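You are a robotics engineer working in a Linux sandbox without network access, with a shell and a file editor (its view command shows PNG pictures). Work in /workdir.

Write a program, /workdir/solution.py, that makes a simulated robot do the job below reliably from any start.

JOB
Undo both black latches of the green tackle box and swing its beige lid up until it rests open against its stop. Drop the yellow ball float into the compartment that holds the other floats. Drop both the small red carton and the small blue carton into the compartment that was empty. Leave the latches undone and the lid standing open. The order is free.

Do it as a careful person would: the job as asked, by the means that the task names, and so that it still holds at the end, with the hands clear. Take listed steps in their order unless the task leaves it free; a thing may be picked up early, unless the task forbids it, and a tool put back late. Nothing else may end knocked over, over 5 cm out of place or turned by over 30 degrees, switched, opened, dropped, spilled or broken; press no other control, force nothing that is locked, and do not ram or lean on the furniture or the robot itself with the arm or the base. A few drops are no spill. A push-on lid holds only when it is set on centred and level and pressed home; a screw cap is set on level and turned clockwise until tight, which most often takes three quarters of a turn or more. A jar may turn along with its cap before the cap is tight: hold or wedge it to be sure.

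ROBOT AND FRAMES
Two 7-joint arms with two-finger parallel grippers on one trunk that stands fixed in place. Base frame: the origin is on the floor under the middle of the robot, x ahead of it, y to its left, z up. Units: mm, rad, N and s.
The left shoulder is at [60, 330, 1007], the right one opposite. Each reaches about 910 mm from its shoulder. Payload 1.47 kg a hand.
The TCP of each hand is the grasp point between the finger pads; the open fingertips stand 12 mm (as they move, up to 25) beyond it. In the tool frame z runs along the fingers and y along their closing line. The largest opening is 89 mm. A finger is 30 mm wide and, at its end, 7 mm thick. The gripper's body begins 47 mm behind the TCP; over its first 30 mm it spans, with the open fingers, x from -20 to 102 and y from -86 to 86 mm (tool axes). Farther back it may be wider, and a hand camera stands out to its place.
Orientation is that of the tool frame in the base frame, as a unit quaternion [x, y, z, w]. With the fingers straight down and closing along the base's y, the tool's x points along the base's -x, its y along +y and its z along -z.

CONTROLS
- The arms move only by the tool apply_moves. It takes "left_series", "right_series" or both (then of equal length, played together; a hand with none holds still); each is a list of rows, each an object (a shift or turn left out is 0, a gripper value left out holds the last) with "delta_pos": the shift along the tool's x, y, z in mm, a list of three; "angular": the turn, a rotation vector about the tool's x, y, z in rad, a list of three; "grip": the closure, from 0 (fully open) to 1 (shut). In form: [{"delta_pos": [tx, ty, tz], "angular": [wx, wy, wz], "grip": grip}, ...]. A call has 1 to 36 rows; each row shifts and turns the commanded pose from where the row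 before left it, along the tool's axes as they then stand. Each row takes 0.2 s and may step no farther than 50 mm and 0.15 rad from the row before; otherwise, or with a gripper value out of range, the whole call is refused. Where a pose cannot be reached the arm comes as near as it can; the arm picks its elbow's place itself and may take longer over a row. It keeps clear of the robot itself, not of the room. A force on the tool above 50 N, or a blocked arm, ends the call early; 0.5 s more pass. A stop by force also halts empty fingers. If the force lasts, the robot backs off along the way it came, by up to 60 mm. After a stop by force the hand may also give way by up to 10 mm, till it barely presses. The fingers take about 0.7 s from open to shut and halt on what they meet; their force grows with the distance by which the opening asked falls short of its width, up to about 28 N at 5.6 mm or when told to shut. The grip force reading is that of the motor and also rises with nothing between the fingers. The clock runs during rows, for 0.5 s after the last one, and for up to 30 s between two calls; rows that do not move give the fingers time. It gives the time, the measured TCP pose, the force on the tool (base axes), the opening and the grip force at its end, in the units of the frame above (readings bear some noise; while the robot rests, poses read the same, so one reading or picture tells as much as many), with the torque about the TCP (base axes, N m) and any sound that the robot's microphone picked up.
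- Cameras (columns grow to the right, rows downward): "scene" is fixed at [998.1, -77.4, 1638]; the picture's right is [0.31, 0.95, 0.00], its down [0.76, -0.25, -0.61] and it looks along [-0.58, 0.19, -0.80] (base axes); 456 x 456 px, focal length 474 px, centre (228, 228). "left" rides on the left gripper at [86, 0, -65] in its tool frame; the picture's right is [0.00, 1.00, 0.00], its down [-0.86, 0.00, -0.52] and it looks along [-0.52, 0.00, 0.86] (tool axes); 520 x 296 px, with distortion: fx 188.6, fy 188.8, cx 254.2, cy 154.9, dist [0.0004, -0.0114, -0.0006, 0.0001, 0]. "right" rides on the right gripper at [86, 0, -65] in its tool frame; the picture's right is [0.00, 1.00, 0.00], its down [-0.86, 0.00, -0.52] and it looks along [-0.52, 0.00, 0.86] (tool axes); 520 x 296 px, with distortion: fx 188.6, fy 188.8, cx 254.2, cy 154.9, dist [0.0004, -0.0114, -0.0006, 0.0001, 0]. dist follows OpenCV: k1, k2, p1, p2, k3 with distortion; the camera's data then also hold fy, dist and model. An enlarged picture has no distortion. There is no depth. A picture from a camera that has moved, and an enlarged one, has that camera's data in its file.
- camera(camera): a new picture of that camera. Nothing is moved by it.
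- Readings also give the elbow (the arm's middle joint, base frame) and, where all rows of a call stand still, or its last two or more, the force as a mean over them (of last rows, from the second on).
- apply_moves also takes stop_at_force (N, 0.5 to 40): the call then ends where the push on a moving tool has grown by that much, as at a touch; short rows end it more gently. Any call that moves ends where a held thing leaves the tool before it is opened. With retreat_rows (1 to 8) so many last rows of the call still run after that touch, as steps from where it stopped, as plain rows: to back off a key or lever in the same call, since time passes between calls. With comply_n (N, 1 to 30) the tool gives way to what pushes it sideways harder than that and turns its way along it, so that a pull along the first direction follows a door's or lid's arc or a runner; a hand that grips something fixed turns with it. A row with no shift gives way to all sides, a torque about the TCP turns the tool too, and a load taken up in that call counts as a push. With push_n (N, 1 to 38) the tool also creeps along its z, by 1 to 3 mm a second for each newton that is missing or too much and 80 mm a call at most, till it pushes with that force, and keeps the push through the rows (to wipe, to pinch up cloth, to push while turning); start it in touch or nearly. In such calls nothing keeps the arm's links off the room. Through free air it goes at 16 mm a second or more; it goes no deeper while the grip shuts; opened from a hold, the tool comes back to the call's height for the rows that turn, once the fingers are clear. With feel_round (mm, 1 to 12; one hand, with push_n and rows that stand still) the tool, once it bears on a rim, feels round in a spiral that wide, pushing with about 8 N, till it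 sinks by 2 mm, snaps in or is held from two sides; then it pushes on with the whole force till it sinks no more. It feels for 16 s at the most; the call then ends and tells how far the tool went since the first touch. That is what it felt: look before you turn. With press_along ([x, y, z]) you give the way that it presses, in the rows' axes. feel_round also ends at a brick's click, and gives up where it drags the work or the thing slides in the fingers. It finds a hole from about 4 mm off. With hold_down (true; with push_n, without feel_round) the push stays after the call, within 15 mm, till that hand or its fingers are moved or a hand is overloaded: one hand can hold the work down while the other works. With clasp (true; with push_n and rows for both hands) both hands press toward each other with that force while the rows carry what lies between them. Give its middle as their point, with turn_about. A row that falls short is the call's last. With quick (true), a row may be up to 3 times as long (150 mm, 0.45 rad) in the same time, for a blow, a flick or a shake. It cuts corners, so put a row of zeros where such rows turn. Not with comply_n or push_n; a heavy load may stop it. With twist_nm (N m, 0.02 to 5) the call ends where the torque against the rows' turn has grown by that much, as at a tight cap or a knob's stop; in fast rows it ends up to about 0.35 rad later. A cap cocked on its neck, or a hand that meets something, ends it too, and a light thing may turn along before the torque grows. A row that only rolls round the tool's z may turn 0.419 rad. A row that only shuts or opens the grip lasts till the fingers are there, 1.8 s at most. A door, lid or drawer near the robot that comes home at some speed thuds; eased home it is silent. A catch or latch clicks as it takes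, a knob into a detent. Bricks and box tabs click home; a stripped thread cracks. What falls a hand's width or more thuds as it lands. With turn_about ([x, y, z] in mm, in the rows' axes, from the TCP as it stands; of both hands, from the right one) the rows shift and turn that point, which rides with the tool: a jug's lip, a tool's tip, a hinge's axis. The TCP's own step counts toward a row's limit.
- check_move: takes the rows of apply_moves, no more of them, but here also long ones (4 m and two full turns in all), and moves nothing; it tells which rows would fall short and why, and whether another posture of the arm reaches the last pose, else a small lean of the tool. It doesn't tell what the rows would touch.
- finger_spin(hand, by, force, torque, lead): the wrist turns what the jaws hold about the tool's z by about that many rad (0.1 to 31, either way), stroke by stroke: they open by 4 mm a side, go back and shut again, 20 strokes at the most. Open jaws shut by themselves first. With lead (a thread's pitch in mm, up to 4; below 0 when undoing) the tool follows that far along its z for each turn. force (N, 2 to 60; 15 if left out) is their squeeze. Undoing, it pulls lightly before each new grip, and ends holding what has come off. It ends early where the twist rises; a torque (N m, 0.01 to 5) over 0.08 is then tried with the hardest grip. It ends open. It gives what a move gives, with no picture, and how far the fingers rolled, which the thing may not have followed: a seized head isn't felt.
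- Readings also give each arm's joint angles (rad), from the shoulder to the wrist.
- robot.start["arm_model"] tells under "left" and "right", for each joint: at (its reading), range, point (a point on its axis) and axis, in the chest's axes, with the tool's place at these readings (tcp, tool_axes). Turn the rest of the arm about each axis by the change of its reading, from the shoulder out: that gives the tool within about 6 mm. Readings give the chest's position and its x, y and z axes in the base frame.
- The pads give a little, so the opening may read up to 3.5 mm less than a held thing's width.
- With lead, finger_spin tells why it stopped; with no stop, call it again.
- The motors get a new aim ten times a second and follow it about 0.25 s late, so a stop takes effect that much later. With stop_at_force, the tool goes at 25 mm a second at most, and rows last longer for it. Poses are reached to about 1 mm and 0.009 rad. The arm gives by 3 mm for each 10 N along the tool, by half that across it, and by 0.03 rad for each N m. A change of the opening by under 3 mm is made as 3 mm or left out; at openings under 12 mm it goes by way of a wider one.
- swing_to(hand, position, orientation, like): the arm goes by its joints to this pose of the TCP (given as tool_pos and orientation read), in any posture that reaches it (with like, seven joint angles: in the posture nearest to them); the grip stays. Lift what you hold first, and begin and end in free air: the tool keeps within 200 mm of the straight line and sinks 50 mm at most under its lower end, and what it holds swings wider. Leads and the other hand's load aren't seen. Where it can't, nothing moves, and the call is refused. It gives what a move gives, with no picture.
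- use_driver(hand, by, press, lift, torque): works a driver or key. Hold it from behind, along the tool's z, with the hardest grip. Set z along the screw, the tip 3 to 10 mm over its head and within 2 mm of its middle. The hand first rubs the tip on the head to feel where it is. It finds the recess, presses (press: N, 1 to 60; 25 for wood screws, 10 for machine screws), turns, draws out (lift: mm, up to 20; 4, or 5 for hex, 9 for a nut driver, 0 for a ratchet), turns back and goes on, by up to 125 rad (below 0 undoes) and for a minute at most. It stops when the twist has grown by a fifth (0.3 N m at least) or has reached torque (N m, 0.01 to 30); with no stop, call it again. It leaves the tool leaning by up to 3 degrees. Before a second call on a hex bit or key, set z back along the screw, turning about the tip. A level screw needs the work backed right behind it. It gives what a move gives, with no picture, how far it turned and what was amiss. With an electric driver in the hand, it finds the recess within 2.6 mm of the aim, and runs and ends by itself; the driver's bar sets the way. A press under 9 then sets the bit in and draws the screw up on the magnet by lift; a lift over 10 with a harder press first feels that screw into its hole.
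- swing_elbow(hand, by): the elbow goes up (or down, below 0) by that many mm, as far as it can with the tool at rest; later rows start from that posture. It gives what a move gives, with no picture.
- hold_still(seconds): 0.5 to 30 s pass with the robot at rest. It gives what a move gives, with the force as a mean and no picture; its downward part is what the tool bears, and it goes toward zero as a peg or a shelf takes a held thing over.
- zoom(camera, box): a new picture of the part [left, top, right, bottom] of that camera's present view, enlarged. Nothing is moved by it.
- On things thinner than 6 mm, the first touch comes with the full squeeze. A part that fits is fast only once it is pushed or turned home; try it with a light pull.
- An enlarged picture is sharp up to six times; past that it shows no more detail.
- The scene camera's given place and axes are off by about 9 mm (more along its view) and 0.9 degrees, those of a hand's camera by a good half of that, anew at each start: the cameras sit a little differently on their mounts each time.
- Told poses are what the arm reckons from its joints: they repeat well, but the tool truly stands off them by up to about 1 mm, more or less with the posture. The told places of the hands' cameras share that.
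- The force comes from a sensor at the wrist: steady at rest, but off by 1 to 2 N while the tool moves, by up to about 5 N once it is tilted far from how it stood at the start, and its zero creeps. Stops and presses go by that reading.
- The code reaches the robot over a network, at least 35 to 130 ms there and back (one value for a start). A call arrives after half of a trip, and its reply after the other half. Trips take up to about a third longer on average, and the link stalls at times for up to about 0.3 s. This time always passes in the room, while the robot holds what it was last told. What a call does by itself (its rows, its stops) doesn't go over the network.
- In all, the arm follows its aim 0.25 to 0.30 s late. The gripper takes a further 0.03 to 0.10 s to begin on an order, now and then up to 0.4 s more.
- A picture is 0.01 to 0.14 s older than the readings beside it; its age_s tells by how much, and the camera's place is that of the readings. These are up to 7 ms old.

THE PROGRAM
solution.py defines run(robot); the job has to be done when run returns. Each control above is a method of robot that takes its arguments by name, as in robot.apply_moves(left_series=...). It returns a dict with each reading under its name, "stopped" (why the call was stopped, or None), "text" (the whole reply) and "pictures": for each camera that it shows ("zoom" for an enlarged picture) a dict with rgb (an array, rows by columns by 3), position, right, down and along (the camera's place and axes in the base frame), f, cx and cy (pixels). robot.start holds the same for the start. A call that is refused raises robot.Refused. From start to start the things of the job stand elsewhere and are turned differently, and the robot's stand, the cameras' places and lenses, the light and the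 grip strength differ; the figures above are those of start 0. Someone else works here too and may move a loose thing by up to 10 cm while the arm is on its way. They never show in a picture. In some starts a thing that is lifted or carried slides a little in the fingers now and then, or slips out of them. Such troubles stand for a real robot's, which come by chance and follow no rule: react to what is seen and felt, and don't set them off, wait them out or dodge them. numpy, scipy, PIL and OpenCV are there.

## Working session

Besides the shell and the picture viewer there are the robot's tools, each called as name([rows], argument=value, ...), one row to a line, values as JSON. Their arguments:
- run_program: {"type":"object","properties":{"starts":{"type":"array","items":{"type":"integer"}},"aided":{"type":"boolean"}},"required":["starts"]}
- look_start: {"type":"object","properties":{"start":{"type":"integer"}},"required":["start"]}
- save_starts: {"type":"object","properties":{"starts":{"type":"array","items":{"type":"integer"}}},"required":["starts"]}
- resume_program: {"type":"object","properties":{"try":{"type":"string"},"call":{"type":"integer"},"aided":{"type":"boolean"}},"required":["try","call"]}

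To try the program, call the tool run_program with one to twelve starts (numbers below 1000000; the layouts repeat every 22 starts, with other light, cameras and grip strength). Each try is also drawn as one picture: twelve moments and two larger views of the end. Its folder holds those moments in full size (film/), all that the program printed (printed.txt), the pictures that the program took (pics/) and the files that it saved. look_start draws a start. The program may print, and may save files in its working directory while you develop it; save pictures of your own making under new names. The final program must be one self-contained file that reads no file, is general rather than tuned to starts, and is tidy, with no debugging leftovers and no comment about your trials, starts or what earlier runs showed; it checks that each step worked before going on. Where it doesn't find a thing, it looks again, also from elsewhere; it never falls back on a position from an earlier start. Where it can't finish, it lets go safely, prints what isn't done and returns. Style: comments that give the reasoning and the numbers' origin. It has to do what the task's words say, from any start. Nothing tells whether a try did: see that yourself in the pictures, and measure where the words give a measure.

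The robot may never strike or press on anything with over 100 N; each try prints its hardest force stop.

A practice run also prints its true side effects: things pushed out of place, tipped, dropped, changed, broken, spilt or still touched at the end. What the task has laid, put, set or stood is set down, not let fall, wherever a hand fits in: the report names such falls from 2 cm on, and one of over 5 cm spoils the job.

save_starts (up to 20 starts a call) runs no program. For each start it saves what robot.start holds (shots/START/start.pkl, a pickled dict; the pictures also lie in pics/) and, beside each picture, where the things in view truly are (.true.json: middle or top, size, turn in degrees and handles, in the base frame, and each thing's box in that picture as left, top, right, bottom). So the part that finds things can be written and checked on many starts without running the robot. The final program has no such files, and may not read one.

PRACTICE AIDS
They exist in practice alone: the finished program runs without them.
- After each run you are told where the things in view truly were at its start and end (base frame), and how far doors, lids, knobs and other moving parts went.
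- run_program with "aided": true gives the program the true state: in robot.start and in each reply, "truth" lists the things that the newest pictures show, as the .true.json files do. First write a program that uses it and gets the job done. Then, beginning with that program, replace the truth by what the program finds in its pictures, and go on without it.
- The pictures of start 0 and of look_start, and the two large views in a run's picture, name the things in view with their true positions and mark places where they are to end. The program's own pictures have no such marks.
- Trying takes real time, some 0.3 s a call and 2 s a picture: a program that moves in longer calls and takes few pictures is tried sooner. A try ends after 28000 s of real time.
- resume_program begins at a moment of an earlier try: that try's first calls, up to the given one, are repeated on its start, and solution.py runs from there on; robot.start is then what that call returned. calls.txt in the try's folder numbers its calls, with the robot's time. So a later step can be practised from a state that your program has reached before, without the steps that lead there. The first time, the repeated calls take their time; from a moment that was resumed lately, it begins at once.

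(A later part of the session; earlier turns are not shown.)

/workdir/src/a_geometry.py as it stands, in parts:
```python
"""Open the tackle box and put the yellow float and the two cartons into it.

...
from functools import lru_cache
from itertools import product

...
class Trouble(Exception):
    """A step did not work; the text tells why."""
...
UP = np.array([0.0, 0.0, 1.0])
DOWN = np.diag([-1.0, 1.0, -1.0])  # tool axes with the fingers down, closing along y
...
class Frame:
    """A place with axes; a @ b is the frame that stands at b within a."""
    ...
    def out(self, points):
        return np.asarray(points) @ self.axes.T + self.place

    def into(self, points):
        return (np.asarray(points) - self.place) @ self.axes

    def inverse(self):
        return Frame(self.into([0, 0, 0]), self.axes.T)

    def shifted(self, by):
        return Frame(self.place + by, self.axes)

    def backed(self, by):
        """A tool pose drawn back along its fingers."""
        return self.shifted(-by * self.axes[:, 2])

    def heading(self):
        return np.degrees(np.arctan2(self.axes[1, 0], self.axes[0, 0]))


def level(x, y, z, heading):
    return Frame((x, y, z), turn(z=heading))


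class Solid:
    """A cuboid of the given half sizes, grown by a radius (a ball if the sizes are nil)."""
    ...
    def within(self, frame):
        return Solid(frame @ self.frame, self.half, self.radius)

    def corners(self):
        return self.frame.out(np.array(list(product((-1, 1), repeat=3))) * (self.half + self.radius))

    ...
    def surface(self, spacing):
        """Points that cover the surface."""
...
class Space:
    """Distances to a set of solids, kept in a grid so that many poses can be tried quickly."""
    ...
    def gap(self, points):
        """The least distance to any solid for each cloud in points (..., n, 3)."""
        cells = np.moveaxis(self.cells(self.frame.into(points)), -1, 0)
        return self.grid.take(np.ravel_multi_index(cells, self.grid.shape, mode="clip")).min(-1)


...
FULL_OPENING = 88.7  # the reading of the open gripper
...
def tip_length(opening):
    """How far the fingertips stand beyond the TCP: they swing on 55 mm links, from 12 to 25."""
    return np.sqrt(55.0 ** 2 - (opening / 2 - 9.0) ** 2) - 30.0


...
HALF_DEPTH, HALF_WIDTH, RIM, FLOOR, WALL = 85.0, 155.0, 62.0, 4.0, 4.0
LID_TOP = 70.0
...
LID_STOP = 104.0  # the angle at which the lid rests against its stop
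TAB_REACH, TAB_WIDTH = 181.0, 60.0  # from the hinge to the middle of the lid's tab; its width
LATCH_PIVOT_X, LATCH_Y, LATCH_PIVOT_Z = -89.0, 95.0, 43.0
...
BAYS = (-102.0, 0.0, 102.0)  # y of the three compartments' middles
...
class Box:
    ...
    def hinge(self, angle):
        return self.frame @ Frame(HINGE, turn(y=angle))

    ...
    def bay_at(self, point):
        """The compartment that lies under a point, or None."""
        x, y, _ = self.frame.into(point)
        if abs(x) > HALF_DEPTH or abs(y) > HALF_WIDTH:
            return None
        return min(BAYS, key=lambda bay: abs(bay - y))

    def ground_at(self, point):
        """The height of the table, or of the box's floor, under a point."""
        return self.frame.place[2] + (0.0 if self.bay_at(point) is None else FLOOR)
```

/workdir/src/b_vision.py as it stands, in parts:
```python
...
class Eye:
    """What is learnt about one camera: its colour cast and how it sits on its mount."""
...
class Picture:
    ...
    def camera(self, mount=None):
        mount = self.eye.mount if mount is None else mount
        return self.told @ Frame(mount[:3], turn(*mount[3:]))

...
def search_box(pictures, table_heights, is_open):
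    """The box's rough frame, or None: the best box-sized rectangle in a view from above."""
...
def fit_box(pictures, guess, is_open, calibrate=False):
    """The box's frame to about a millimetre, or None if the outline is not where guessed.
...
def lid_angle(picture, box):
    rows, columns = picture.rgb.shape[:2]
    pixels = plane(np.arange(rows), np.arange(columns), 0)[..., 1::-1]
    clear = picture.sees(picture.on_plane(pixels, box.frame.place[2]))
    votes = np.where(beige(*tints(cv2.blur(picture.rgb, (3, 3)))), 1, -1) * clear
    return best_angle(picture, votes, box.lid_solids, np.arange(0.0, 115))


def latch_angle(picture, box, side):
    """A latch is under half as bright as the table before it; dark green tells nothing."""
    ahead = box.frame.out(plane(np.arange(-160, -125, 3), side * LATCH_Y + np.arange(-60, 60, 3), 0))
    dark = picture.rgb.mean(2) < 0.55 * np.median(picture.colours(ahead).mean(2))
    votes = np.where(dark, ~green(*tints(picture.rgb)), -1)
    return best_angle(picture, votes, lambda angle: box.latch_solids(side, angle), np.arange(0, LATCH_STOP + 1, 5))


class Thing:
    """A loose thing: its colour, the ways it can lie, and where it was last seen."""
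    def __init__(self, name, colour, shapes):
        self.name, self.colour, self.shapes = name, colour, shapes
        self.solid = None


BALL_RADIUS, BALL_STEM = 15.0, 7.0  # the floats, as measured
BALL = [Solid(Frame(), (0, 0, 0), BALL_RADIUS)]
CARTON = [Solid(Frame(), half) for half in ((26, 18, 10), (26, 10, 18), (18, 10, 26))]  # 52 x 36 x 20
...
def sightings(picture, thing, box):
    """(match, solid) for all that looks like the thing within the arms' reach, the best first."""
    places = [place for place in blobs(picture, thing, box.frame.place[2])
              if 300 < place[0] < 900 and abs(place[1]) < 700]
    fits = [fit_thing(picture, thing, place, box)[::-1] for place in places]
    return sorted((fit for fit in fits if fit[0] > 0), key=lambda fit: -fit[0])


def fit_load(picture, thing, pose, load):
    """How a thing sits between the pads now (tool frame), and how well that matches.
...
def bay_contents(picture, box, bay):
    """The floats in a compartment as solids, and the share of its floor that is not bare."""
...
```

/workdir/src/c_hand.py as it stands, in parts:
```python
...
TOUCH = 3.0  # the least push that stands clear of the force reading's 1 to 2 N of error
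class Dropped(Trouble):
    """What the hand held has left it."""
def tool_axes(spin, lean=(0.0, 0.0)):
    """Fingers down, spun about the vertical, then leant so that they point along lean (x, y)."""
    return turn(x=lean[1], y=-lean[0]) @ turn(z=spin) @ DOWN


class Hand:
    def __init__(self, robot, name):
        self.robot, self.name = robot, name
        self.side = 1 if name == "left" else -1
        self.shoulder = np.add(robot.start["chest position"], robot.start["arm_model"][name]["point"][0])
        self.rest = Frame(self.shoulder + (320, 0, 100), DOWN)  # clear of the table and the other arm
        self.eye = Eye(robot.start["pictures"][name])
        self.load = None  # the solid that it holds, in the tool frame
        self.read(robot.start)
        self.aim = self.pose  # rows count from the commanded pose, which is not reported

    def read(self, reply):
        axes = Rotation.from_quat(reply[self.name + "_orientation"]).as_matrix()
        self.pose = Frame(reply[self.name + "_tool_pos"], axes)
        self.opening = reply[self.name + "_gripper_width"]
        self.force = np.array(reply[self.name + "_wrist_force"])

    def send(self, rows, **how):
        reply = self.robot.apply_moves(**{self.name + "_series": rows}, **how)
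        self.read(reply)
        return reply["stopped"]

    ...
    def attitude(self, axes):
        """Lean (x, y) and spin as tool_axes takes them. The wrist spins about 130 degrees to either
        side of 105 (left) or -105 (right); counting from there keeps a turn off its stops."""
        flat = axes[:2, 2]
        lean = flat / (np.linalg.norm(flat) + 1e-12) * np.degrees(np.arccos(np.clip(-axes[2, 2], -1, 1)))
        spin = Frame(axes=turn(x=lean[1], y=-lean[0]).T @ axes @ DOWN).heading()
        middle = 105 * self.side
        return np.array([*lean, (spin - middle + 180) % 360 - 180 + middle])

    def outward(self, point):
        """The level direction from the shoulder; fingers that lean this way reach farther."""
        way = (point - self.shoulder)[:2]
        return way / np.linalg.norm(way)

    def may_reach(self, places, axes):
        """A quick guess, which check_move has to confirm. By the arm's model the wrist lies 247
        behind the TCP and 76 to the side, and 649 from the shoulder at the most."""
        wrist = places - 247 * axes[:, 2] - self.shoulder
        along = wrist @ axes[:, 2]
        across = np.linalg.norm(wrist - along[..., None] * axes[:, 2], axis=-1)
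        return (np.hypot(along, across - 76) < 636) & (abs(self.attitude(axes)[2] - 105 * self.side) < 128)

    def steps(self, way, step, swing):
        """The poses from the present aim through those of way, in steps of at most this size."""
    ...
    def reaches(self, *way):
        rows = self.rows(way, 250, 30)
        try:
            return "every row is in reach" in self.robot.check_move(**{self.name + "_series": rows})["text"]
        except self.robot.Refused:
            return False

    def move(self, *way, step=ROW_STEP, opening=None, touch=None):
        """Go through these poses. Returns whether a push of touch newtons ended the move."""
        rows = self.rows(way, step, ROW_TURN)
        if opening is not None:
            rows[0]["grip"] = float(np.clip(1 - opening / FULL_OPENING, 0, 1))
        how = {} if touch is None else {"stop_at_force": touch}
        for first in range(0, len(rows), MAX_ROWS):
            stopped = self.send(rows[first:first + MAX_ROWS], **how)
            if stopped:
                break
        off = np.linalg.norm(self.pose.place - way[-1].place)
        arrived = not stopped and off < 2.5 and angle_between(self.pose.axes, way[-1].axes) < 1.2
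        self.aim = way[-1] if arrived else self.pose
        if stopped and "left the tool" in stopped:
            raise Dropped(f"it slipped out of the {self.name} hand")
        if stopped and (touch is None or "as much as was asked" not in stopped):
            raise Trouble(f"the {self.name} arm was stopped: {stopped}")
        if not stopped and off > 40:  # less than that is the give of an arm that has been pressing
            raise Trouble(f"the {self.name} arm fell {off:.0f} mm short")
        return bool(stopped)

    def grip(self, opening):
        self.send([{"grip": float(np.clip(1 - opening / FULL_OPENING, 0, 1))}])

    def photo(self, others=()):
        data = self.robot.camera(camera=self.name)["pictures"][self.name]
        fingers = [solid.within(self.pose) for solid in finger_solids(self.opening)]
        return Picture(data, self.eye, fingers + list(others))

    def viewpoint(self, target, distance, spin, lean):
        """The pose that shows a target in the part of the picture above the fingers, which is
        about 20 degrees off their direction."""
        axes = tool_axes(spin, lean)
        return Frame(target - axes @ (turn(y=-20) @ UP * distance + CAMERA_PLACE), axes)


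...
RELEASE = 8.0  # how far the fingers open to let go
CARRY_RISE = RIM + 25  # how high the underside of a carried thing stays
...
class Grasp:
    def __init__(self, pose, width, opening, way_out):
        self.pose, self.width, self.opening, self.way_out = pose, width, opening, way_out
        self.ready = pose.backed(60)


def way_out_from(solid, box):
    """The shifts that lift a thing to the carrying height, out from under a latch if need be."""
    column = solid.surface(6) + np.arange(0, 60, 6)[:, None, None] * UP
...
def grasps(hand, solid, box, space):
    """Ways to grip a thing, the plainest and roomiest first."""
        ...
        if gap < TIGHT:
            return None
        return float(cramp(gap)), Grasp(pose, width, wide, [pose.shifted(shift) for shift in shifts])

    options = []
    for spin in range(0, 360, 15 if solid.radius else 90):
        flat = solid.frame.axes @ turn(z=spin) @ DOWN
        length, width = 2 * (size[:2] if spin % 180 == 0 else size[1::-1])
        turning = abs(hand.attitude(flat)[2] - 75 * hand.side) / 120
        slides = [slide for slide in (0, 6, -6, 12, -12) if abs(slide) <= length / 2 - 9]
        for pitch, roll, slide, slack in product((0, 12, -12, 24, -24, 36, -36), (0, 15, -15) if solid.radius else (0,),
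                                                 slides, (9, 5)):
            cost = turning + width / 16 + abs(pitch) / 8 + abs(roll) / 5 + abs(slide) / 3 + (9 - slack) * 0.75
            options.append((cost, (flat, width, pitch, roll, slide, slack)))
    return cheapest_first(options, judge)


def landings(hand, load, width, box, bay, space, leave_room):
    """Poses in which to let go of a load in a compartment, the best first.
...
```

```bash
cd /workdir && sed -i -E "s/wish = [0-9.]+ \* \(64/wish = 0.13 * (64/" src/c_hand.py && cat > src/d_job.py <<'E'
# ------------------------------------------------------------------------------------- the job

SURE, LIKELY = 0.86, 0.6  # matches: a clear view of the right thing scores about 0.95
SQUEEZE = 3.0  # the opening asked lies this far under a thing's width: about half the full force
HOLD_DOWN = 30.0  # the box slides at under 3 N, a latch takes up to ten times that
LATCH_UNDONE = 60.0  # a latch clears the lid from about 20 degrees on
TRIES = 6


def standing(solid):
    """A ball, to a hand that comes from above, is a round-topped post with a stem."""
    if not solid.radius:
        return [solid]
    return [Solid(solid.frame.shifted(-10 * UP), (0, 0, 10), solid.radius + 0.5),
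            Solid(solid.frame.shifted(solid.radius * UP), (0, 0, BALL_STEM - 4), 4)]


def apart(solid, other):
    """How far the corners of one estimate of a thing lie from those of another."""
    if solid.radius:
        return np.linalg.norm(solid.frame.place - other.frame.place)
    return np.linalg.norm(solid.corners()[:, None] - other.corners(), axis=-1).min(1).max()


class Job:
    def __init__(self, robot):
        self.robot = robot
        self.hands = {1: Hand(robot, "left"), -1: Hand(robot, "right")}
        self.scene_eye = Eye(robot.start["pictures"]["scene"])
        self.box = None
        self.floats = []  # the solids of the floats that were in the box
        self.things = [Thing("yellow float", yellow, BALL), Thing("blue carton", carton_blue, CARTON),
                       Thing("red carton", carton_red, CARTON)]
        self.bays = {}  # the compartment that each thing is to go into

    # ---- getting about

    def space(self, but=None):
        solids = self.floats + [thing.solid for thing in self.things if thing is not but and thing.solid]
        return Space(self.box.frame, self.box.solids() + [part for solid in solids for part in standing(solid)])

    def route(self, hand, goal, opening):
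        """The lowest way to a pose that is clear and in reach, or None."""
        space, frame = self.space(), self.box.frame
        points = np.concatenate([hand.points(opening), hand.points(hand.opening)])

        def aloft(pose, height, limit):
            x, y, z = frame.into(pose.place)
            return Frame(frame.out((min(x, limit), y, max(z, height))), pose.axes)

        # If the straight way is blocked: higher, and drawn back from the open lid.
        ways = [[goal]] + [[aloft(hand.aim, height, np.inf), aloft(hand.aim, height, limit),
                            aloft(goal, height, limit), aloft(goal, height, np.inf), goal]
                           for height in (0, 150, 220, 300) for limit in (np.inf, -20, -80)]
        for way in ways:
            gaps = space.gap(np.array([pose.out(points) for pose in hand.steps(way, 12, 6)]))
            if gaps.min() > min(12, gaps[0], gaps[-1]) - 1.5 and hand.reaches(*way):
                return way
        return None

    def follow(self, hand, way, opening=None):
        """Each leg is a call of its own, as the arm would cut the corners between them."""
        for pose in way:
            if np.linalg.norm(pose.place - hand.aim.place) > 0.5 or pose is way[-1]:
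                hand.move(pose, opening=opening)

    def travel(self, hand, goal, opening=None):
        way = self.route(hand, goal, hand.opening if opening is None else opening)
        if way is None:
            raise Trouble(f"the {hand.name} hand has no clear way")
        self.follow(hand, way, opening)

    def park(self, hand):
        if np.linalg.norm(hand.pose.place - hand.rest.place) > 20:
            self.travel(hand, hand.rest)

    def look(self, hand, target, distance, spin=0.0, lean=(0.0, 0.0), opening=FULL_OPENING, others=()):
        """A picture of a target, leaning farther out if the view asked for is out of reach."""
        space = self.space()
        for more in (0, 8, 16, 24, 32):
            pose = hand.viewpoint(target, distance, spin + self.box.frame.heading(),
                                  self.box.frame.axes[:2, :2] @ lean + more * hand.outward(target))
            if hand.may_reach(pose.place, pose.axes) and space.gap(pose.out(hand.points(opening))) > 12:
                way = self.route(hand, pose, opening)
                if way is not None:
                    self.follow(hand, way, opening)
                    return hand.photo(others)
        raise Trouble(f"the {hand.name} hand cannot get a view")

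    def near_hand(self, point):
        """The hand on a point's side, with the other one out of the way."""
        side = 1 if point[1] > 0 else -1
        self.park(self.hands[-side])
        return self.hands[side]

    # ---- finding the box

    def find_box(self):
        """Find the shut box roughly from afar, then calibrate both hand cameras on its lid."""
        pictures = [Picture(self.robot.start["pictures"][hand.name], hand.eye, hand.solids()[:10])
                    for hand in self.hands.values()]
        for ahead in (460, 540, 380):
            frame = search_box(pictures, range(660, 881, 20), False)  # any height of a work table
            for hand in self.hands.values():
                hand.move(hand.rest)
            if frame is not None:
                self.box = Box(frame)
                views = [picture for hand in self.hands.values() for picture in self.lid_views(hand)]
                frame = search_box(views, frame.place[2] + np.arange(-60, 61, 10), False)
                if frame is not None and self.calibrate(views, frame):
                    for picture in pictures + views:
                        self.note_things(picture, self.things)
                    return
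            for hand in self.hands.values():
                hand.move(Frame((ahead, 200 * hand.side, hand.rest.place[2]), DOWN))
            pictures = [hand.photo() for hand in self.hands.values()]
        raise Trouble("the tackle box was not found")

    def lid_views(self, hand):
        """Three views with the hand spun and leant differently: fewer leave the height open."""
        self.park(self.hands[-hand.side])
        target = self.box.frame.out((-10, 0, LID_TOP))
        return [self.look(hand, target, distance, spin * hand.side, (ahead, aside * hand.side))
                for distance, spin, ahead, aside in ((270, 0, 25, 0), (310, 75, -9, -34), (300, 170, 42, 0))]

    def calibrate(self, views, guess):
        frame = fit_box(views, guess, False, calibrate=True)
        eyes = [hand.eye for hand in self.hands.values()]
        # Mounts are off by about 6 mm each way; four times that means that edges were mistaken.
        good = frame is not None and all(np.abs(eye.mount[:3]).max() < 24 for eye in eyes)
        for eye in eyes:
            if good:
                eye.doubt = 3.0
            else:
                eye.mount = np.zeros(6)
        if good:
            self.box.frame = frame
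        return good

    def measure_box(self, picture):
        """Bring the box's place, lid and latches up to date. Returns whether it was seen."""
        box = self.box
        was_open = box.lid > 45
        for is_open, anew in product((was_open, not was_open), (False, True)):
            guess = search_box([picture], [box.frame.place[2]], is_open) if anew else box.frame
            frame = guess and fit_box([picture], guess, is_open)
            if frame:
                box.frame = frame
                box.lid = lid_angle(picture, box) if is_open else 0.0
                box.latches = {side: latch_angle(picture, box, side) for side in box.latches}
                return True
        return False

    def inspect_box(self, hand, aside=0.0, opening=FULL_OPENING, others=()):
        """Look at the box from the front, which shows the latches and the lid, shut or open."""
        for distance, lean in ((280, 18), (360, 8), (340, 30)):
            target = self.box.frame.out((-5, aside, RIM))
            if self.measure_box(self.look(hand, target, distance, 0, lean * hand.outward(target), opening, others)):
                return
        raise Trouble("the tackle box is no longer to be seen")

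    # ---- opening the box

    def open_box(self):
        self.inspect_box(self.near_hand(self.box.frame.place))
        for _ in range(TRIES + 3):
            shut = [side for side, angle in self.box.latches.items() if angle < LATCH_UNDONE]
            if self.box.lid > LID_STOP - 4:  # the picture gives the angle to about 2 degrees
                return
            try:
                if shut and self.box.lid < 5:
                    self.undo_latch(shut[0])
                else:
                    self.raise_lid()
            except Trouble as trouble:
                print(f"trying again, since {trouble}")
                self.inspect_box(self.near_hand(self.box.frame.place))
        raise Trouble("the box would not open")

    def undo_latch(self, side):
        """The far hand pins the box down by its lid while the near hand pulls the latch off."""
        hook, holder = self.hands[side], self.hands[-side]
        self.park(hook)
        # Shut fingertips press behind the latch; the hand leans back to its own side to leave room.
        axes = self.box.frame.axes @ tool_axes(-200 * side, (14, 38 * side))
        press = Frame(self.box.frame.out((30, side * (LATCH_Y - 40), LID_TOP + 5)), axes).backed(tip_length(0))
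        self.travel(holder, press.shifted(50 * UP), opening=0)
        try:
            holder.move(press.shifted(10 * UP))
            if not holder.move(press.shifted(-10 * UP), touch=TOUCH):
                raise Trouble("the lid was not under the hand")
            holder.send([{}] * 6, push_n=HOLD_DOWN, hold_down=True, press_along=(axes.T @ -UP).tolist())
            holder.aim = holder.pose
            for pull in range(3):
                self.inspect_box(hook, 50 * side, 0, holder.solids())
                if self.box.latches[side] >= LATCH_UNDONE or pull == 2:
                    break
                self.pull_latch(hook, side, lower=0.7 * pull)
        finally:
            holder.move(holder.aim.shifted(70 * UP))  # up to 30 of that only takes the push off
        self.park(holder)
        self.inspect_box(hook)

    def pull_latch(self, hand, side, lower):
        """Drag the shut fingertips over the lid against the latch's cap, then fold it down."""
        axes = self.box.frame.axes @ tool_axes(0, (15, 0))

        def corner_at(x, z):  # the tips' lowest corner, 15 to the side of their middle
            point = self.box.frame.out((x, side * LATCH_Y, z))
            return Frame(point - 15 * axes[:, 0], axes).backed(tip_length(0))

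        self.travel(hand, corner_at(-60, LID_TOP + 30), opening=0)
        try:
            hand.move(corner_at(-60, LID_TOP + 7))
            if not hand.move(corner_at(-60, LID_TOP - 10), touch=2.0):
                raise Trouble("the lid was not under the hand")
            # The cap stands only 5 above the lid, so the height is taken from the touch.
            lid = LID_TOP + hand.pose.place[2] - corner_at(-60, LID_TOP).place[2]
            height = lid + 0.5 - lower
            hand.move(corner_at(-64, height), corner_at(-113, height), step=4, touch=38)
            if hand.pose.place[0] < corner_at(-108, height).place[0]:
                hand.move(corner_at(-128, lid - 16), step=4, touch=10)  # the cap's edge at its stop
        finally:
            hand.move(hand.aim.shifted(60 * UP))

    def raise_lid(self):
        """Pinch the lid's tab by its sides, on which it can pivot, and carry it round the hinge."""
        box = self.box
        hand = self.near_hand(box.frame.place)

        def pinch(angle):
            # The pads stay within about 45 degrees of the tab, else their corners meet the lid.
            axes = box.frame.axes @ tool_axes(0, (45 - 0.3 * max(0, angle - 60), 0))
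            return Frame(box.hinge(angle).out((-TAB_REACH, 0, 5)), axes).backed(tip_length(TAB_WIDTH))

        arc = [pinch(angle) for angle in np.linspace(box.lid, LID_STOP - 2, 22)]
        self.travel(hand, arc[0].backed(45), opening=TAB_WIDTH + 18)
        if not hand.reaches(*arc[::3]):
            raise Trouble("the lid's arc is out of reach")
        try:
            hand.move(arc[0].backed(25))
            if hand.move(arc[0], touch=TOUCH):
                raise Trouble("the fingers met something beside the tab")
            hand.grip(TAB_WIDTH - 4)
            if abs(hand.opening - TAB_WIDTH) > 2.5:
                raise Trouble("the tab was missed")
            box.lid = LID_STOP
            hand.move(*arc[1:], touch=15)
        finally:
            hand.grip(TAB_WIDTH + 18)
            hand.move(hand.aim.backed(60))
        self.inspect_box(hand)

    # ---- sorting the things in

    def read_bays(self):
        """Tell the floats' compartment and the empty one."""
        hand = self.near_hand(self.box.frame.place)
        for aside in (0, 40, -40):
            picture = self.look(hand, self.box.frame.out((0, aside, 20)), 280, 0, (4, 0))
            self.box.frame = fit_box([picture], self.box.frame, True) or self.box.frame
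            contents = {bay: bay_contents(picture, self.box, bay) for bay in BAYS}
            with_floats = max(BAYS, key=lambda bay: len(contents[bay][0]))
            empty, next_emptiest, _ = sorted(BAYS, key=lambda bay: contents[bay][1])
            # A few sinkers already cover a tenth of a floor.
            if contents[with_floats][0] and contents[empty][1] < 0.4 * contents[next_emptiest][1]:
                self.floats = [solid for floats, _ in contents.values() for solid in floats]
                self.bays = {thing: with_floats if thing.shapes is BALL else empty for thing in self.things}
                return
        raise Trouble("the compartments could not be told apart")

    def sighted(self, picture, thing):
        """Sightings of a thing, without the red floats that would pass for the red carton."""
        return [(match, solid) for match, solid in sightings(picture, thing, self.box) if match > LIKELY
                and all(np.linalg.norm(solid.frame.place - other.frame.place) > 20 for other in self.floats)]

    def note_things(self, picture, things):
        for thing in things:
            for match, solid in self.sighted(picture, thing)[:1]:
                if match > min(thing.match, SURE):
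                    thing.solid, thing.match = solid, match

    def leads(self, thing):
        """Places worth a close look: where it was last seen, then what wider looks turn up."""
        if thing.solid:
            yield thing.solid.frame.place
        spots = [self.box.frame.out((x, y, 0)) for x, y in ((-70, 0), (-50, -300), (-50, 300), (40, -420), (40, 420))]
        last = thing.solid.frame.place if thing.solid else spots[0]
        for spot in sorted(spots, key=lambda spot: np.linalg.norm(spot - last)):
            try:
                picture = self.look(self.near_hand(spot), spot, 360)
            except Trouble:
                continue
            yield from (solid.frame.place for _, solid in self.sighted(picture, thing)[:2])
        for hand in self.hands.values():
            self.park(hand)
        picture = Picture(self.robot.camera(camera="scene")["pictures"]["scene"], self.scene_eye)
        yield from (solid.frame.place for _, solid in self.sighted(picture, thing)[:2])

    def locate(self, thing, hand=None):
        """Measure how a thing lies now, from close by and, if that is unclear, from other sides."""
        for place in self.leads(thing):
            for spin, lean in ((0, 3), (0, 14), (80, 10), (0, 28)):
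                hand = hand or self.near_hand(place)
                try:
                    picture = self.look(hand, place, 240, spin * hand.side, lean * hand.outward(place))
                except Trouble:
                    continue
                self.note_things(picture, [other for other in self.things if other is not thing])
                seen = self.sighted(picture, thing)
                if not seen:
                    break
                match, solid = max(seen, key=lambda fit: fit[0] - np.linalg.norm(fit[1].frame.place - place) / 1500)
                if match > SURE and np.linalg.norm(solid.frame.place - place) < 70:
                    thing.solid, thing.match = solid, match
                    return
                place, hand = solid.frame.place, None
            hand = None
        thing.solid, thing.match = None, 0.0
        raise Trouble(f"the {thing.name} was not found")

    def is_stowed(self, thing):
        return thing.solid is not None and self.box.bay_at(thing.solid.frame.place) == self.bays.get(thing, "none")

    def stow(self, thing):
        hand = None
        for attempt in range(TRIES + 1):
            self.locate(thing, hand)
            if self.is_stowed(thing) or attempt == TRIES:
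                return
            try:
                hand, grasp = self.choose_grasp(thing)
                self.pick(hand, thing, grasp)
                self.put(hand, thing, grasp)
            except Trouble as trouble:
                print(f"trying the {thing.name} again, since {trouble}")
                hand = None

    def above(self, pose, load):
        """The pose over this one at which a load clears the rim."""
        lowest = load.within(pose).surface(6)[:, 2].min()
        return pose.shifted((self.box.frame.place[2] + CARRY_RISE - lowest) * UP)

    def choose_landing(self, hand, thing, load, width, space, before=()):
        bay = self.bays[thing]
        more = any(self.bays[other] == bay and not self.is_stowed(other) for other in self.things if other is not thing)
        for pose in islice(landings(hand, load, width, self.box, bay, space, more), 4):
            if hand.reaches(*before, self.above(pose, load), pose):
                return pose
        return None

    def choose_grasp(self, thing):
        """A hand and a grip with which the thing can be both picked up and set down."""
        space = self.space(but=thing)
        near = 1 if thing.solid.frame.place[1] > 0 else -1
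        for hand in (self.hands[near], self.hands[-near]):
            for grasp in islice(grasps(hand, thing.solid, self.box, space), 12):
                way = [grasp.ready, grasp.pose, *grasp.way_out]
                load = thing.solid.within(grasp.pose.inverse())
                if hand.reaches(*way) and self.choose_landing(hand, thing, load, grasp.width, space, way):
                    self.park(self.hands[-hand.side])
                    return hand, grasp
        raise Trouble("no grip on it is clear and in reach")

    def pick(self, hand, thing, grasp):
        self.travel(hand, grasp.ready, opening=grasp.opening)
        # Someone may have moved it meanwhile. A small difference is this nearer view's gain.
        solid, match = fit_thing(hand.photo(), thing, thing.solid.frame.place, self.box)
        if match < LIKELY or (match > SURE and apart(solid, thing.solid) > 6):
            raise Trouble("it no longer lies where it was seen")
        if match > SURE:
            grasp.shift(solid.frame.place - thing.solid.frame.place)
            thing.solid = solid
        hand.move(grasp.pose.backed(45))
        hand.move(grasp.pose, touch=TOUCH)
        if np.linalg.norm(hand.pose.place - grasp.pose.place) > 4:
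            hand.move(grasp.ready)
            raise Trouble("the fingers met something on the way down")
        hand.grip(grasp.width - SQUEEZE)
        if not grasp.width - SQUEEZE + 1 < hand.opening < grasp.width + 4:
            hand.grip(grasp.opening)
            hand.move(grasp.ready)
            raise Trouble("the grip missed it")
        hand.load = thing.solid.within(hand.pose.inverse())

    def put(self, hand, thing, grasp):
        """Carry the thing that the hand holds to its compartment and set it down there."""
        thing.solid = None
        try:
            for pose in grasp.way_out:
                hand.move(pose, step=25)
            landing = None
            for _ in range(TRIES):
                load, match = fit_load(hand.photo(), thing, hand.pose, hand.load)
                if match < 0.4:
                    raise Dropped("it is not between the fingers")
                if landing is None or apart(load, hand.load) > 3:
                    hand.load = load
                    landing = self.choose_landing(hand, thing, load, grasp.width, self.space())
                    if landing is None:
                        break
                    self.travel(hand, self.above(landing, load))
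                elif self.lower(hand, landing):
                    return self.release(hand, thing, grasp.width + RELEASE)
                else:
                    hand.move(self.above(landing, hand.load))
                    landing = None
            self.travel(hand, grasp.way_out[-1])
            for pose in grasp.way_out[-2::-1] + [grasp.pose]:
                if hand.move(pose, touch=TOUCH):
                    break
            self.release(hand, thing, grasp.opening)
            raise Trouble("it could not be set down in the box and was put back")
        except Dropped:
            self.release(hand, thing, grasp.width + RELEASE)
            raise

    def lower(self, hand, landing):
        """Returns whether the load got down to the floor, or within 15 mm of it."""
        hand.move(landing, touch=TOUCH)
        lowest = hand.load.within(hand.pose).surface(6)[:, 2].min() - self.box.frame.place[2] - FLOOR
        return lowest < 15 or np.linalg.norm(hand.pose.place - landing.place) < 3

    def release(self, hand, thing, opening):
        """Open, note where the thing should now lie, and rise over the rim."""
        load, hand.load = hand.load.within(hand.pose), None
        x, y, _ = load.frame.place
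        height = self.box.ground_at(load.frame.place) + load.half[2] + load.radius
        thing.solid = Solid(level(x, y, height, load.frame.heading()), load.half, load.radius)
        hand.grip(opening)
        lowest = hand.pose.out(hand.points(opening))[:, 2].min()
        hand.move(hand.aim.shifted(max(0, self.box.frame.place[2] + CARRY_RISE - lowest) * UP), step=25)

    # ---- the whole

    def do(self):
        self.find_box()
        self.open_box()
        self.read_bays()
        for thing in self.things:
            self.stow(thing)
        for hand in self.hands.values():
            self.park(hand)


def run(robot):
    Job(robot).do()
E
python3 - <<'E'
s=open('/workdir/src/a_geometry.py').read()
s=s.replace("from itertools import product","from itertools import islice, product")
open('/workdir/src/a_geometry.py','w').write(s)
s=open('/workdir/src/b_vision.py').read()
s=s.replace("        self.solid = None\n","        self.solid, self.match = None, 0.0\n")
open('/workdir/src/b_vision.py','w').write(s)
s=open('/workdir/src/c_hand.py').read()
s=s.replace("""        self.ready = pose.backed(60)
""","""        self.ready = pose.backed(60)

    def shift(self, by):
        self.pose, self.way_out = self.pose.shifted(by), [pose.shifted(by) for pose in self.way_out]
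""").replace("off > 40:","off > 45:")
open('/workdir/src/c_hand.py','w').write(s)
E
cat > dev/harness.py <<'E'


# ===== practice harness (never part of the final file) =====
import pickle, traceback, time
np.set_printoptions(precision=1, suppress=True, linewidth=200)
LOG = open('log.txt', 'w'); STATE = {'truth': {}, 't': 0, 'pics': [], 'n': 0}
def log(*a):
    LOG.write('%5.0f #%d ' % (STATE['t'], STATE['n']) + ' '.join(str(x) for x in a) + '\n'); LOG.flush()
class Spy:
    def __init__(s, r): s._r = r; s.start = r.start; s.Refused = r.Refused
    def __getattr__(s, k):
        f = getattr(s._r, k)
        def g(**kw):
            STATE['n'] += 1
            r = f(**kw); STATE['t'] = r.get('time_s') or STATE['t']
            if r.get('truth'):
                STATE['truth'] = r['truth']
            if k == 'apply_moves':
                h = 'left' if 'left_series' in kw else 'right'
                extra = [l[:110] for l in r['text'].split('\n') if not l.startswith(('left', 'right', 'chest', 'time'))]
                log('  mv', h[0], len(kw[h + '_series']), r[h + '_tool_pos'], 'F', r[h + '_wrist_force'], 'w', r[h + '_gripper_width'], r[h + '_grip_force'], extra or '')
            if k == 'check_move' and 'every row is in' not in r['text']: log('  CHECK', r['text'][:200])
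            return r
        return g
def tr(name): return [t for t in STATE['truth'] if t['name'] == name]
NAMES = {'yellow float': 'fishing float', 'blue carton': 'carton of swivels', 'red carton': 'carton of snaps'}
def err(thing, solid):
    c = tr(NAMES.get(thing.name, 'fishing float'))
    if not c or solid is None: return '?'
    t = min(c, key=lambda t: np.linalg.norm(solid.frame.place - t['centre']))
    return 'err %s yaw %.0f tilt %s' % (solid.frame.place - t['centre'] + (0, 0, 3 * (solid.radius > 0)), 0 if solid.radius else (solid.frame.heading() - t['yaw'] + 90) % 180 - 90, t.get('tilt'))
def wrap(owner, name, after=None, before=None):
    f = owner[name] if isinstance(owner, dict) else getattr(owner, name)
    def g(*a, **k):
        if before: before(*a, **k)
        r = f(*a, **k)
        if after: after(r, *a, **k)
        return r
    if isinstance(owner, dict): owner[name] = g
    else: setattr(owner, name, g)
def _box(r, job, pic):
    b = job.box; T = {t['name']: t for t in STATE['truth']}
    log('BOX', r, b.frame.place, '%.1f' % b.frame.heading(), 'lid', b.lid, 'latch', [int(v) for v in b.latches.values()], '| true', [T[k].get('now') for k in ('tackle box lid', 'left tackle box latch', 'right tackle box latch') if k in T],
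        'hinge err', b.hinge(0).place - T['tackle box lid']['pivot'] if 'tackle box lid' in T else '')
wrap(Job, 'measure_box', _box)
wrap(Job, 'calibrate', lambda r, j, v, g: log('CAL', r, g.place, j.box.frame.place, [h.eye.mount for h in j.hands.values()]))
wrap(globals(), 'bay_contents', lambda r, p, b, bay: log('BAY', bay, '%.3f' % r[1], [err(Thing('', 0, 0), s) for s in r[0]]))
wrap(Job, 'sighted', lambda r, j, p, t: log('  seen', t.name, [('%.2f' % m, s.frame.place.round().tolist(), int(s.half[2])) for m, s in r], err(t, r[0][1]) if r else ''))
wrap(Job, 'locate', lambda r, j, t, *a: log('LOCATED', t.name, t.solid.frame.place, '%.2f' % t.match, err(t, t.solid), 'bay', j.box.bay_at(t.solid.frame.place)))
wrap(Job, 'choose_grasp', lambda r, j, t: log('GRASP', r[0].name, r[1].pose.place, r[0].attitude(r[1].pose.axes), r[1].width, r[1].opening, len(r[1].way_out)))
wrap(Job, 'choose_landing', lambda r, j, h, t, load, *a: log('LANDING', r and (j.box.frame.into(load.within(r).frame.place), h.attitude(r.axes))))
wrap(globals(), 'fit_load', lambda r, p, t, pose, load: log('LOAD %.2f' % r[1], r[0].frame.place - load.frame.place, 'apart %.1f' % apart(r[0], load), err(t, r[0].within(pose))))
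_fit = fit_thing
def fit_thing(p, t, point, box):
    import sys
    r = _fit(p, t, point, box)
    if sys._getframe(1).f_code.co_name == 'pick': log('PRE %.2f' % r[1], r[0] and '%.1f' % apart(r[0], t.solid), err(t, r[0]))
    return r
for n in ('undo_latch', 'pull_latch', 'raise_lid', 'read_bays', 'stow', 'pick', 'put', 'lower', 'release'):
    wrap(Job, n, before=lambda *a, n=n, **k: log('>>', n))
def _keep(r, hand, *a):
    STATE['pics'].append(dict(n=STATE['n'], hand=hand.name, rgb=(r.rgb * r.eye.white).round().astype(np.uint8), told=(r.told.place, r.told.axes), focal=r.focal, centre=r.centre, dist=r.dist,
                              pose=(hand.pose.place, hand.pose.axes), opening=hand.opening, mount=r.eye.mount.copy(), white=r.eye.white, truth=STATE['truth'],
                              box=JOB[0].box and (JOB[0].box.frame.place, JOB[0].box.frame.axes, JOB[0].box.lid, dict(JOB[0].box.latches))))
wrap(Hand, 'photo', _keep)
JOB = []
wrap(Job, '__init__', lambda r, j, robot: JOB.append(j))
_print = print
def print(*a): log('PRINT', *a); _print(*a)
_run = run
def run(robot):
    try: _run(Spy(robot))
    except BaseException: log(traceback.format_exc()); _print(traceback.format_exc()[-600:])
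    pickle.dump(STATE['pics'], open('pics.pkl', 'wb'))
E
cat > dev/build.sh <<'E'
#!/bin/sh
# build.sh [final]
cd /workdir
if [ "$1" = final ]; then cat src/*.py > solution.py; else cat src/*.py dev/harness.py $1 > solution.py; fi
python3 -c "import ast;ast.parse(open('solution.py').read())" && wc -l solution.py
E
chmod +x dev/build.sh; dev/build.sh
```

```text
1378 solution.py
```

run_program(starts=[0], aided=true)

```text
start 0: the program ran to its end; ended at 18 s after 24 calls; force stops 0; side effects: none; picture: runs/014_start0/film.png
truly, at the start (base frame, mm): left tackle box latch middle [561.0, 145.0, 823.0], turned to -0.0 degrees (shut 0.0, open 80.0); right tackle box latch middle [561.0, -45.0, 823.0], turned to -0.0 degrees (shut 0.0, open 80.0); tackle box lid middle [649.0, 50.0, 827.0], turned to -0.0 degrees (shut 0.0, open 104.0); fishing float middle [656.0, -147.0, 778.0], turned -161.0 degrees; carton of swivels middle [539.0, -206.0, 770.0], turned -145.0 degrees; carton of snaps middle [652.0, 330.0, 770.0], turned 127.0 degrees
truly, at the end (base frame, mm): left tackle box latch middle [561.0, 145.0, 823.0], turned to -0.0 degrees (shut 0.0, open 80.0); right tackle box latch middle [561.0, -45.0, 823.0], turned to -0.0 degrees (shut 0.0, open 80.0); tackle box lid middle [649.0, 50.0, 827.0], turned to -0.0 degrees (shut 0.0, open 104.0); fishing float middle [656.0, -147.0, 778.0], turned -161.0 degrees; carton of swivels middle [539.0, -206.0, 770.0], turned -145.0 degrees; carton of snaps middle [652.0, 330.0, 770.0], turned 127.0 degrees; tackle box middle [650.0, 50.0, 791.0], turned -90.0 degrees; steel dish middle [815.0, 0.0, 771.0], turned -87.0 degrees; pierced flasher leaf middle [816.0, 0.0, 765.0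], turned -85.0 degrees
truly, parts that move: left tackle box latch turns from 0 (shut) to 80 (open) degrees: -0 at the start, -0 to -0 on the way, -0 at the end; right tackle box latch turns from 0 (shut) to 80 (open) degrees: -0 at the start, -0 to -0 on the way, -0 at the end; tackle box lid turns from 0 (shut) to 104 (open) degrees: -0 at the start, -0 to -0 on the way, -0 at the end
ile "solution.py", line 965, in find_box
    views = [picture for hand in self.hands.values() for picture in self.lid_views(hand)]
                                                                    ~~~~~~~~~~~~~~^^^^^^
  File "solution.py", line 978, in lid_views
    self.park(self.hands[-hand.side])
    ~~~~~~~~~^^^^^^^^^^^^^^^^^^^^^^^^
  File "solution.py", line 932, in park
    self.travel(hand, hand.rest)
    ~~~~~~~~~~~^^^^^^^^^^^^^^^^^
  File "solution.py", line 927, in travel
    raise Trouble(f"the {hand.name} hand has no clear way")
<run_path>.Trouble: the left hand has no clear way
```

```bash
cd /workdir && cat runs/014_start0/log.txt | cut -c1-260 | head -30
```

```text
    4 #1   mv l 5 [379.9, 329.7, 1106.6] F [0.0, -0.1, 0.3] w 88.7 0.1 
    5 #2   mv r 5 [379.1, -329.9, 1106.6] F [-0.1, 0.0, 0.2] w 88.7 0.0 
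    8 #4   mv l 8 [519.7, 52.4, 1037.7] F [0.3, 0.5, -0.3] w 88.7 0.0 
   12 #7   mv l 16 [641.7, 153.6, 1066.2] F [0.1, -0.4, 0.3] w 88.7 0.1 
   17 #10   mv l 20 [472.2, 52.4, 1041.7] F [-0.3, 0.0, 0.2] w 88.7 0.2 
   17 #12   CHECK left hand would fall short: row 7 (row 7: joint 1, 3, 7 at its end (1 is at the shoulder); short by 11.0 mm and 0.105 rad; another posture of the arm reaches the last pose)
   17 #13   CHECK left hand would fall short: row 9, 10, 11 (row 9: joint 1, 3, 7 at its end (1 is at the shoulder); short by 11.0 mm and 0.105 rad; another posture of the arm reaches the last pose)
   17 #14   CHECK left hand would fall short: row 9, 10, 11 (row 9: joint 1, 3, 7 at its end (1 is at the shoulder); short by 11.0 mm and 0.105 rad; another posture of the arm reaches the last pose)
   17 #15   CHECK left hand would fall short: row 9, 10, 11 (row 9: joint 1, 3, 7 at its end (1 is at the shoulder); short by 11.0 mm and 0.105 rad; another posture of the arm reaches the last pose)
   17 #16   CHECK left hand would fall short: row 9, 10, 11 (row 9: joint 1, 3, 7 at its end (1 is at the shoulder); short by 11.0 mm and 0.105 rad; another posture of the arm reaches the last pose)
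   17 #17   CHECK left hand would fall short: row 9, 10, 11 (row 9: joint 1, 3, 7 at its end (1 is at the shoulder); short by 11.0 mm and 0.105 rad; another posture of the arm reaches the last pose)
   17 #18   CHECK left hand would fall short: row 9, 10, 11 (row 9: joint 1, 3, 7 at its end (1 is at the shoulder); short by 11.0 mm and 0.105 rad; another posture of the arm reaches the last pose)
   17 #19   CHECK left hand would fall short: row 9, 10, 11 (row 9: joint 1, 3, 7 at its end (1 is at the shoulder); short by 11.0 mm and 0.105 rad; another posture of the arm reaches the last pose)
   17 #20   CHECK left hand would fall short: row 9, 10, 11 (row 9: joint 1, 3, 7 at its end (1 is at the shoulder); short by 11.0 mm and 0.105 rad; another posture of the arm reaches the last pose)
   17 #21   CHECK left hand would fall short: row 9, 10, 11 (row 9: joint 1, 3, 7 at its end (1 is at the shoulder); short by 11.0 mm and 0.105 rad; another posture of the arm reaches the last pose)
   17 #22   CHECK left hand would fall short: row 9, 10, 11 (row 9: joint 1, 3, 7 at its end (1 is at the shoulder); short by 11.0 mm and 0.105 rad; another posture of the arm reaches the last pose)
   17 #23   CHECK left hand would fall short: row 9, 10, 11 (row 9: joint 1, 3, 7 at its end (1 is at the shoulder); short by 11.0 mm and 0.105 rad; another posture of the arm reaches the last pose)
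   17 #24   CHECK left hand would fall short: row 9, 10, 11 (row 9: joint 1, 3, 7 at its end (1 is at the shoulder); short by 11.0 mm and 0.105 rad; another posture of the arm reaches the last pose)
   17 #24 Traceback (most recent call last):
  File "solution.py", line 1376, in run
    try: _run(Spy(robot))
         ~~~~^^^^^^^^^^^^
  File "solution.py", line 1304, in run
    Job(robot).do()
    ~~~~~~~~~~~~~^^
  File "solution.py", line 1294, in do
    self.find_box()
    ~~~~~~~~~~~~~^^
  File "solution.py", line 965, in find_box
    views = [picture for hand in self.hands.values() for picture in self.lid_views(hand)]
```

```bash
cd /workdir && python3 - <<'E'
s=open('src/c_hand.py').read()
s=s.replace("self.rest = Frame(self.shoulder + (320, 0, 100), DOWN)  # clear of the table and the other arm",
"self.rest = Frame(self.shoulder + (340, 0, 100), tool_axes(45 * self.side))  # clear of the other arm")
s=s.replace('''        """Lean (x, y) and spin as tool_axes takes them. The wrist spins about 130 degrees to either
        side of 105 (left) or -105 (right); counting from there keeps a turn off its stops."""''',
'''        """Lean (x, y) and spin as tool_axes takes them. The spin is counted within the wrist's own
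        range (see least_spin), so that a turn from one attitude to another never crosses its stop."""''')
s=s.replace("middle = 105 * self.side","middle = 120 * self.side")
s=s.replace('''    def may_reach(self, places, axes):''','''    def least_spin(self, places):
        """By the arm's model, the wrist is 7 degrees from its stop when the hand's camera is on the
        shoulder's side. From there the left hand spins to the left, the right one to the right."""
        way = places - self.shoulder
        return self.side * np.degrees(np.arctan2(way[..., 1], way[..., 0])) + 5

    def may_reach(self, places, axes):''')
s=s.replace('''        return (np.hypot(along, across - 76) < 636) & (abs(self.attitude(axes)[2] - 105 * self.side) < 128)''',
'''        spun = self.side * self.attitude(axes)[2] - self.least_spin(places)
        return (np.hypot(along, across - 76) < 636) & (spun > 0) & (spun < 270)''')
s=s.replace("turning = abs(hand.attitude(flat)[2] - 75 * hand.side) / 120","turning = abs(hand.attitude(flat)[2] - 90 * hand.side) / 120")
open('src/c_hand.py','w').write(s)
s=open('src/d_job.py').read()
s=s.replace("""        space = self.space()
        for more in (0, 8, 16, 24, 32):
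            pose = hand.viewpoint(target, distance, spin + self.box.frame.heading(),
                                  self.box.frame.axes[:2, :2] @ lean + more * hand.outward(target))
""","""        space = self.space()
        spin = hand.side * max(hand.side * (spin + self.box.frame.heading()), hand.least_spin(target) + 15)
        for more in (0, 8, 16, 24, 32):
            pose = hand.viewpoint(target, distance, spin, lean + more * hand.outward(target))
""")
s=s.replace("hand.move(Frame((ahead, 200 * hand.side, hand.rest.place[2]), DOWN))","hand.move(Frame((ahead, 180 * hand.side, hand.rest.place[2]), DOWN))")
open('src/d_job.py','w').write(s)
E
dev/build.sh
```

```text
1385 solution.py
```

run_program(starts=[0], aided=true)

```text
start 0: the program ran to its end; ended at 520 s after 351 calls; force stops 0; side effects: none; picture: runs/015_start0/film.png
truly, at the start (base frame, mm): left tackle box latch middle [561.0, 145.0, 823.0], turned to -0.0 degrees (shut 0.0, open 80.0); right tackle box latch middle [561.0, -45.0, 823.0], turned to -0.0 degrees (shut 0.0, open 80.0); tackle box lid middle [649.0, 50.0, 827.0], turned to -0.0 degrees (shut 0.0, open 104.0); fishing float middle [656.0, -147.0, 778.0], turned -161.0 degrees; carton of swivels middle [539.0, -206.0, 770.0], turned -145.0 degrees; carton of snaps middle [652.0, 330.0, 770.0], turned 127.0 degrees
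truly, at the end (base frame, mm): left tackle box latch middle [558.0, 156.0, 807.0], turned to 80.0 degrees (shut 0.0, open 80.0); right tackle box latch middle [576.0, -35.0, 823.0], turned to 0.0 degrees (shut 0.0, open 80.0); tackle box lid middle [664.0, 60.0, 827.0], turned to -0.0 degrees (shut 0.0, open 104.0); fishing float middle [656.0, -147.0, 778.0], turned -161.0 degrees; carton of swivels middle [539.0, -206.0, 770.0], turned -145.0 degrees; carton of snaps middle [652.0, 330.0, 770.0], turned 127.0 degrees; tackle box middle [666.0, 60.0, 791.0], turned -90.0 degrees; rough flasher leaf middle [815.0, 134.0, 761.0], turned -70.0 degrees; steel dish middle [815.0, 0.0, 771.0], turned -87.0 degrees; pierced flasher leaf middle [816.0, 0.0, 765.0], turned -85.0 degrees; smooth flasher leaf middle [825.0, 206.0, 761.0], turned -98.0 degrees; sanding block middle [825.0, 310.0, 776.0], turned -6.0 degrees; marker pen middle [816.0, -194.0, 779.0], turned -169.0 degrees; spindle cover middle [965.0, -15.0, 788.0], turned -90.0 degrees; blank disc middle [955.0, 135.0, 761.0], turned -50.0 degrees; spare disc middle [965.0, -15.0, 771.0], turned -16.0 degrees
truly, parts that move: left tackle box latch turns from 0 (shut) to 80 (open) degrees: -0 at the start, -0 to 80 on the way, 80 at the end; right tackle box latch turns from 0 (shut) to 80 (open) degrees: -0 at the start, -0 to -0 on the way, 0 at the end; tackle box lid turns from 0 (shut) to 104 (open) degrees: -0 at the start, -0 to -0 on the way, -0 at the end
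Traceback (most recent call last):
  File "solution.py", line 1383, in run
    try: _run(Spy(robot))
         ~~~~^^^^^^^^^^^^
  File "solution.py", line 1311, in run
    Job(robot).do()
    ~~~~~~~~~~~~~^^
  File "solution.py", line 1302, in do
    self.open_box()
    ~~~~~~~~~~~~~^^
  File "solution.py", line 1042, in open_box
    raise Trouble("the box would not open")
<run_path>.Trouble: the box would not open
```

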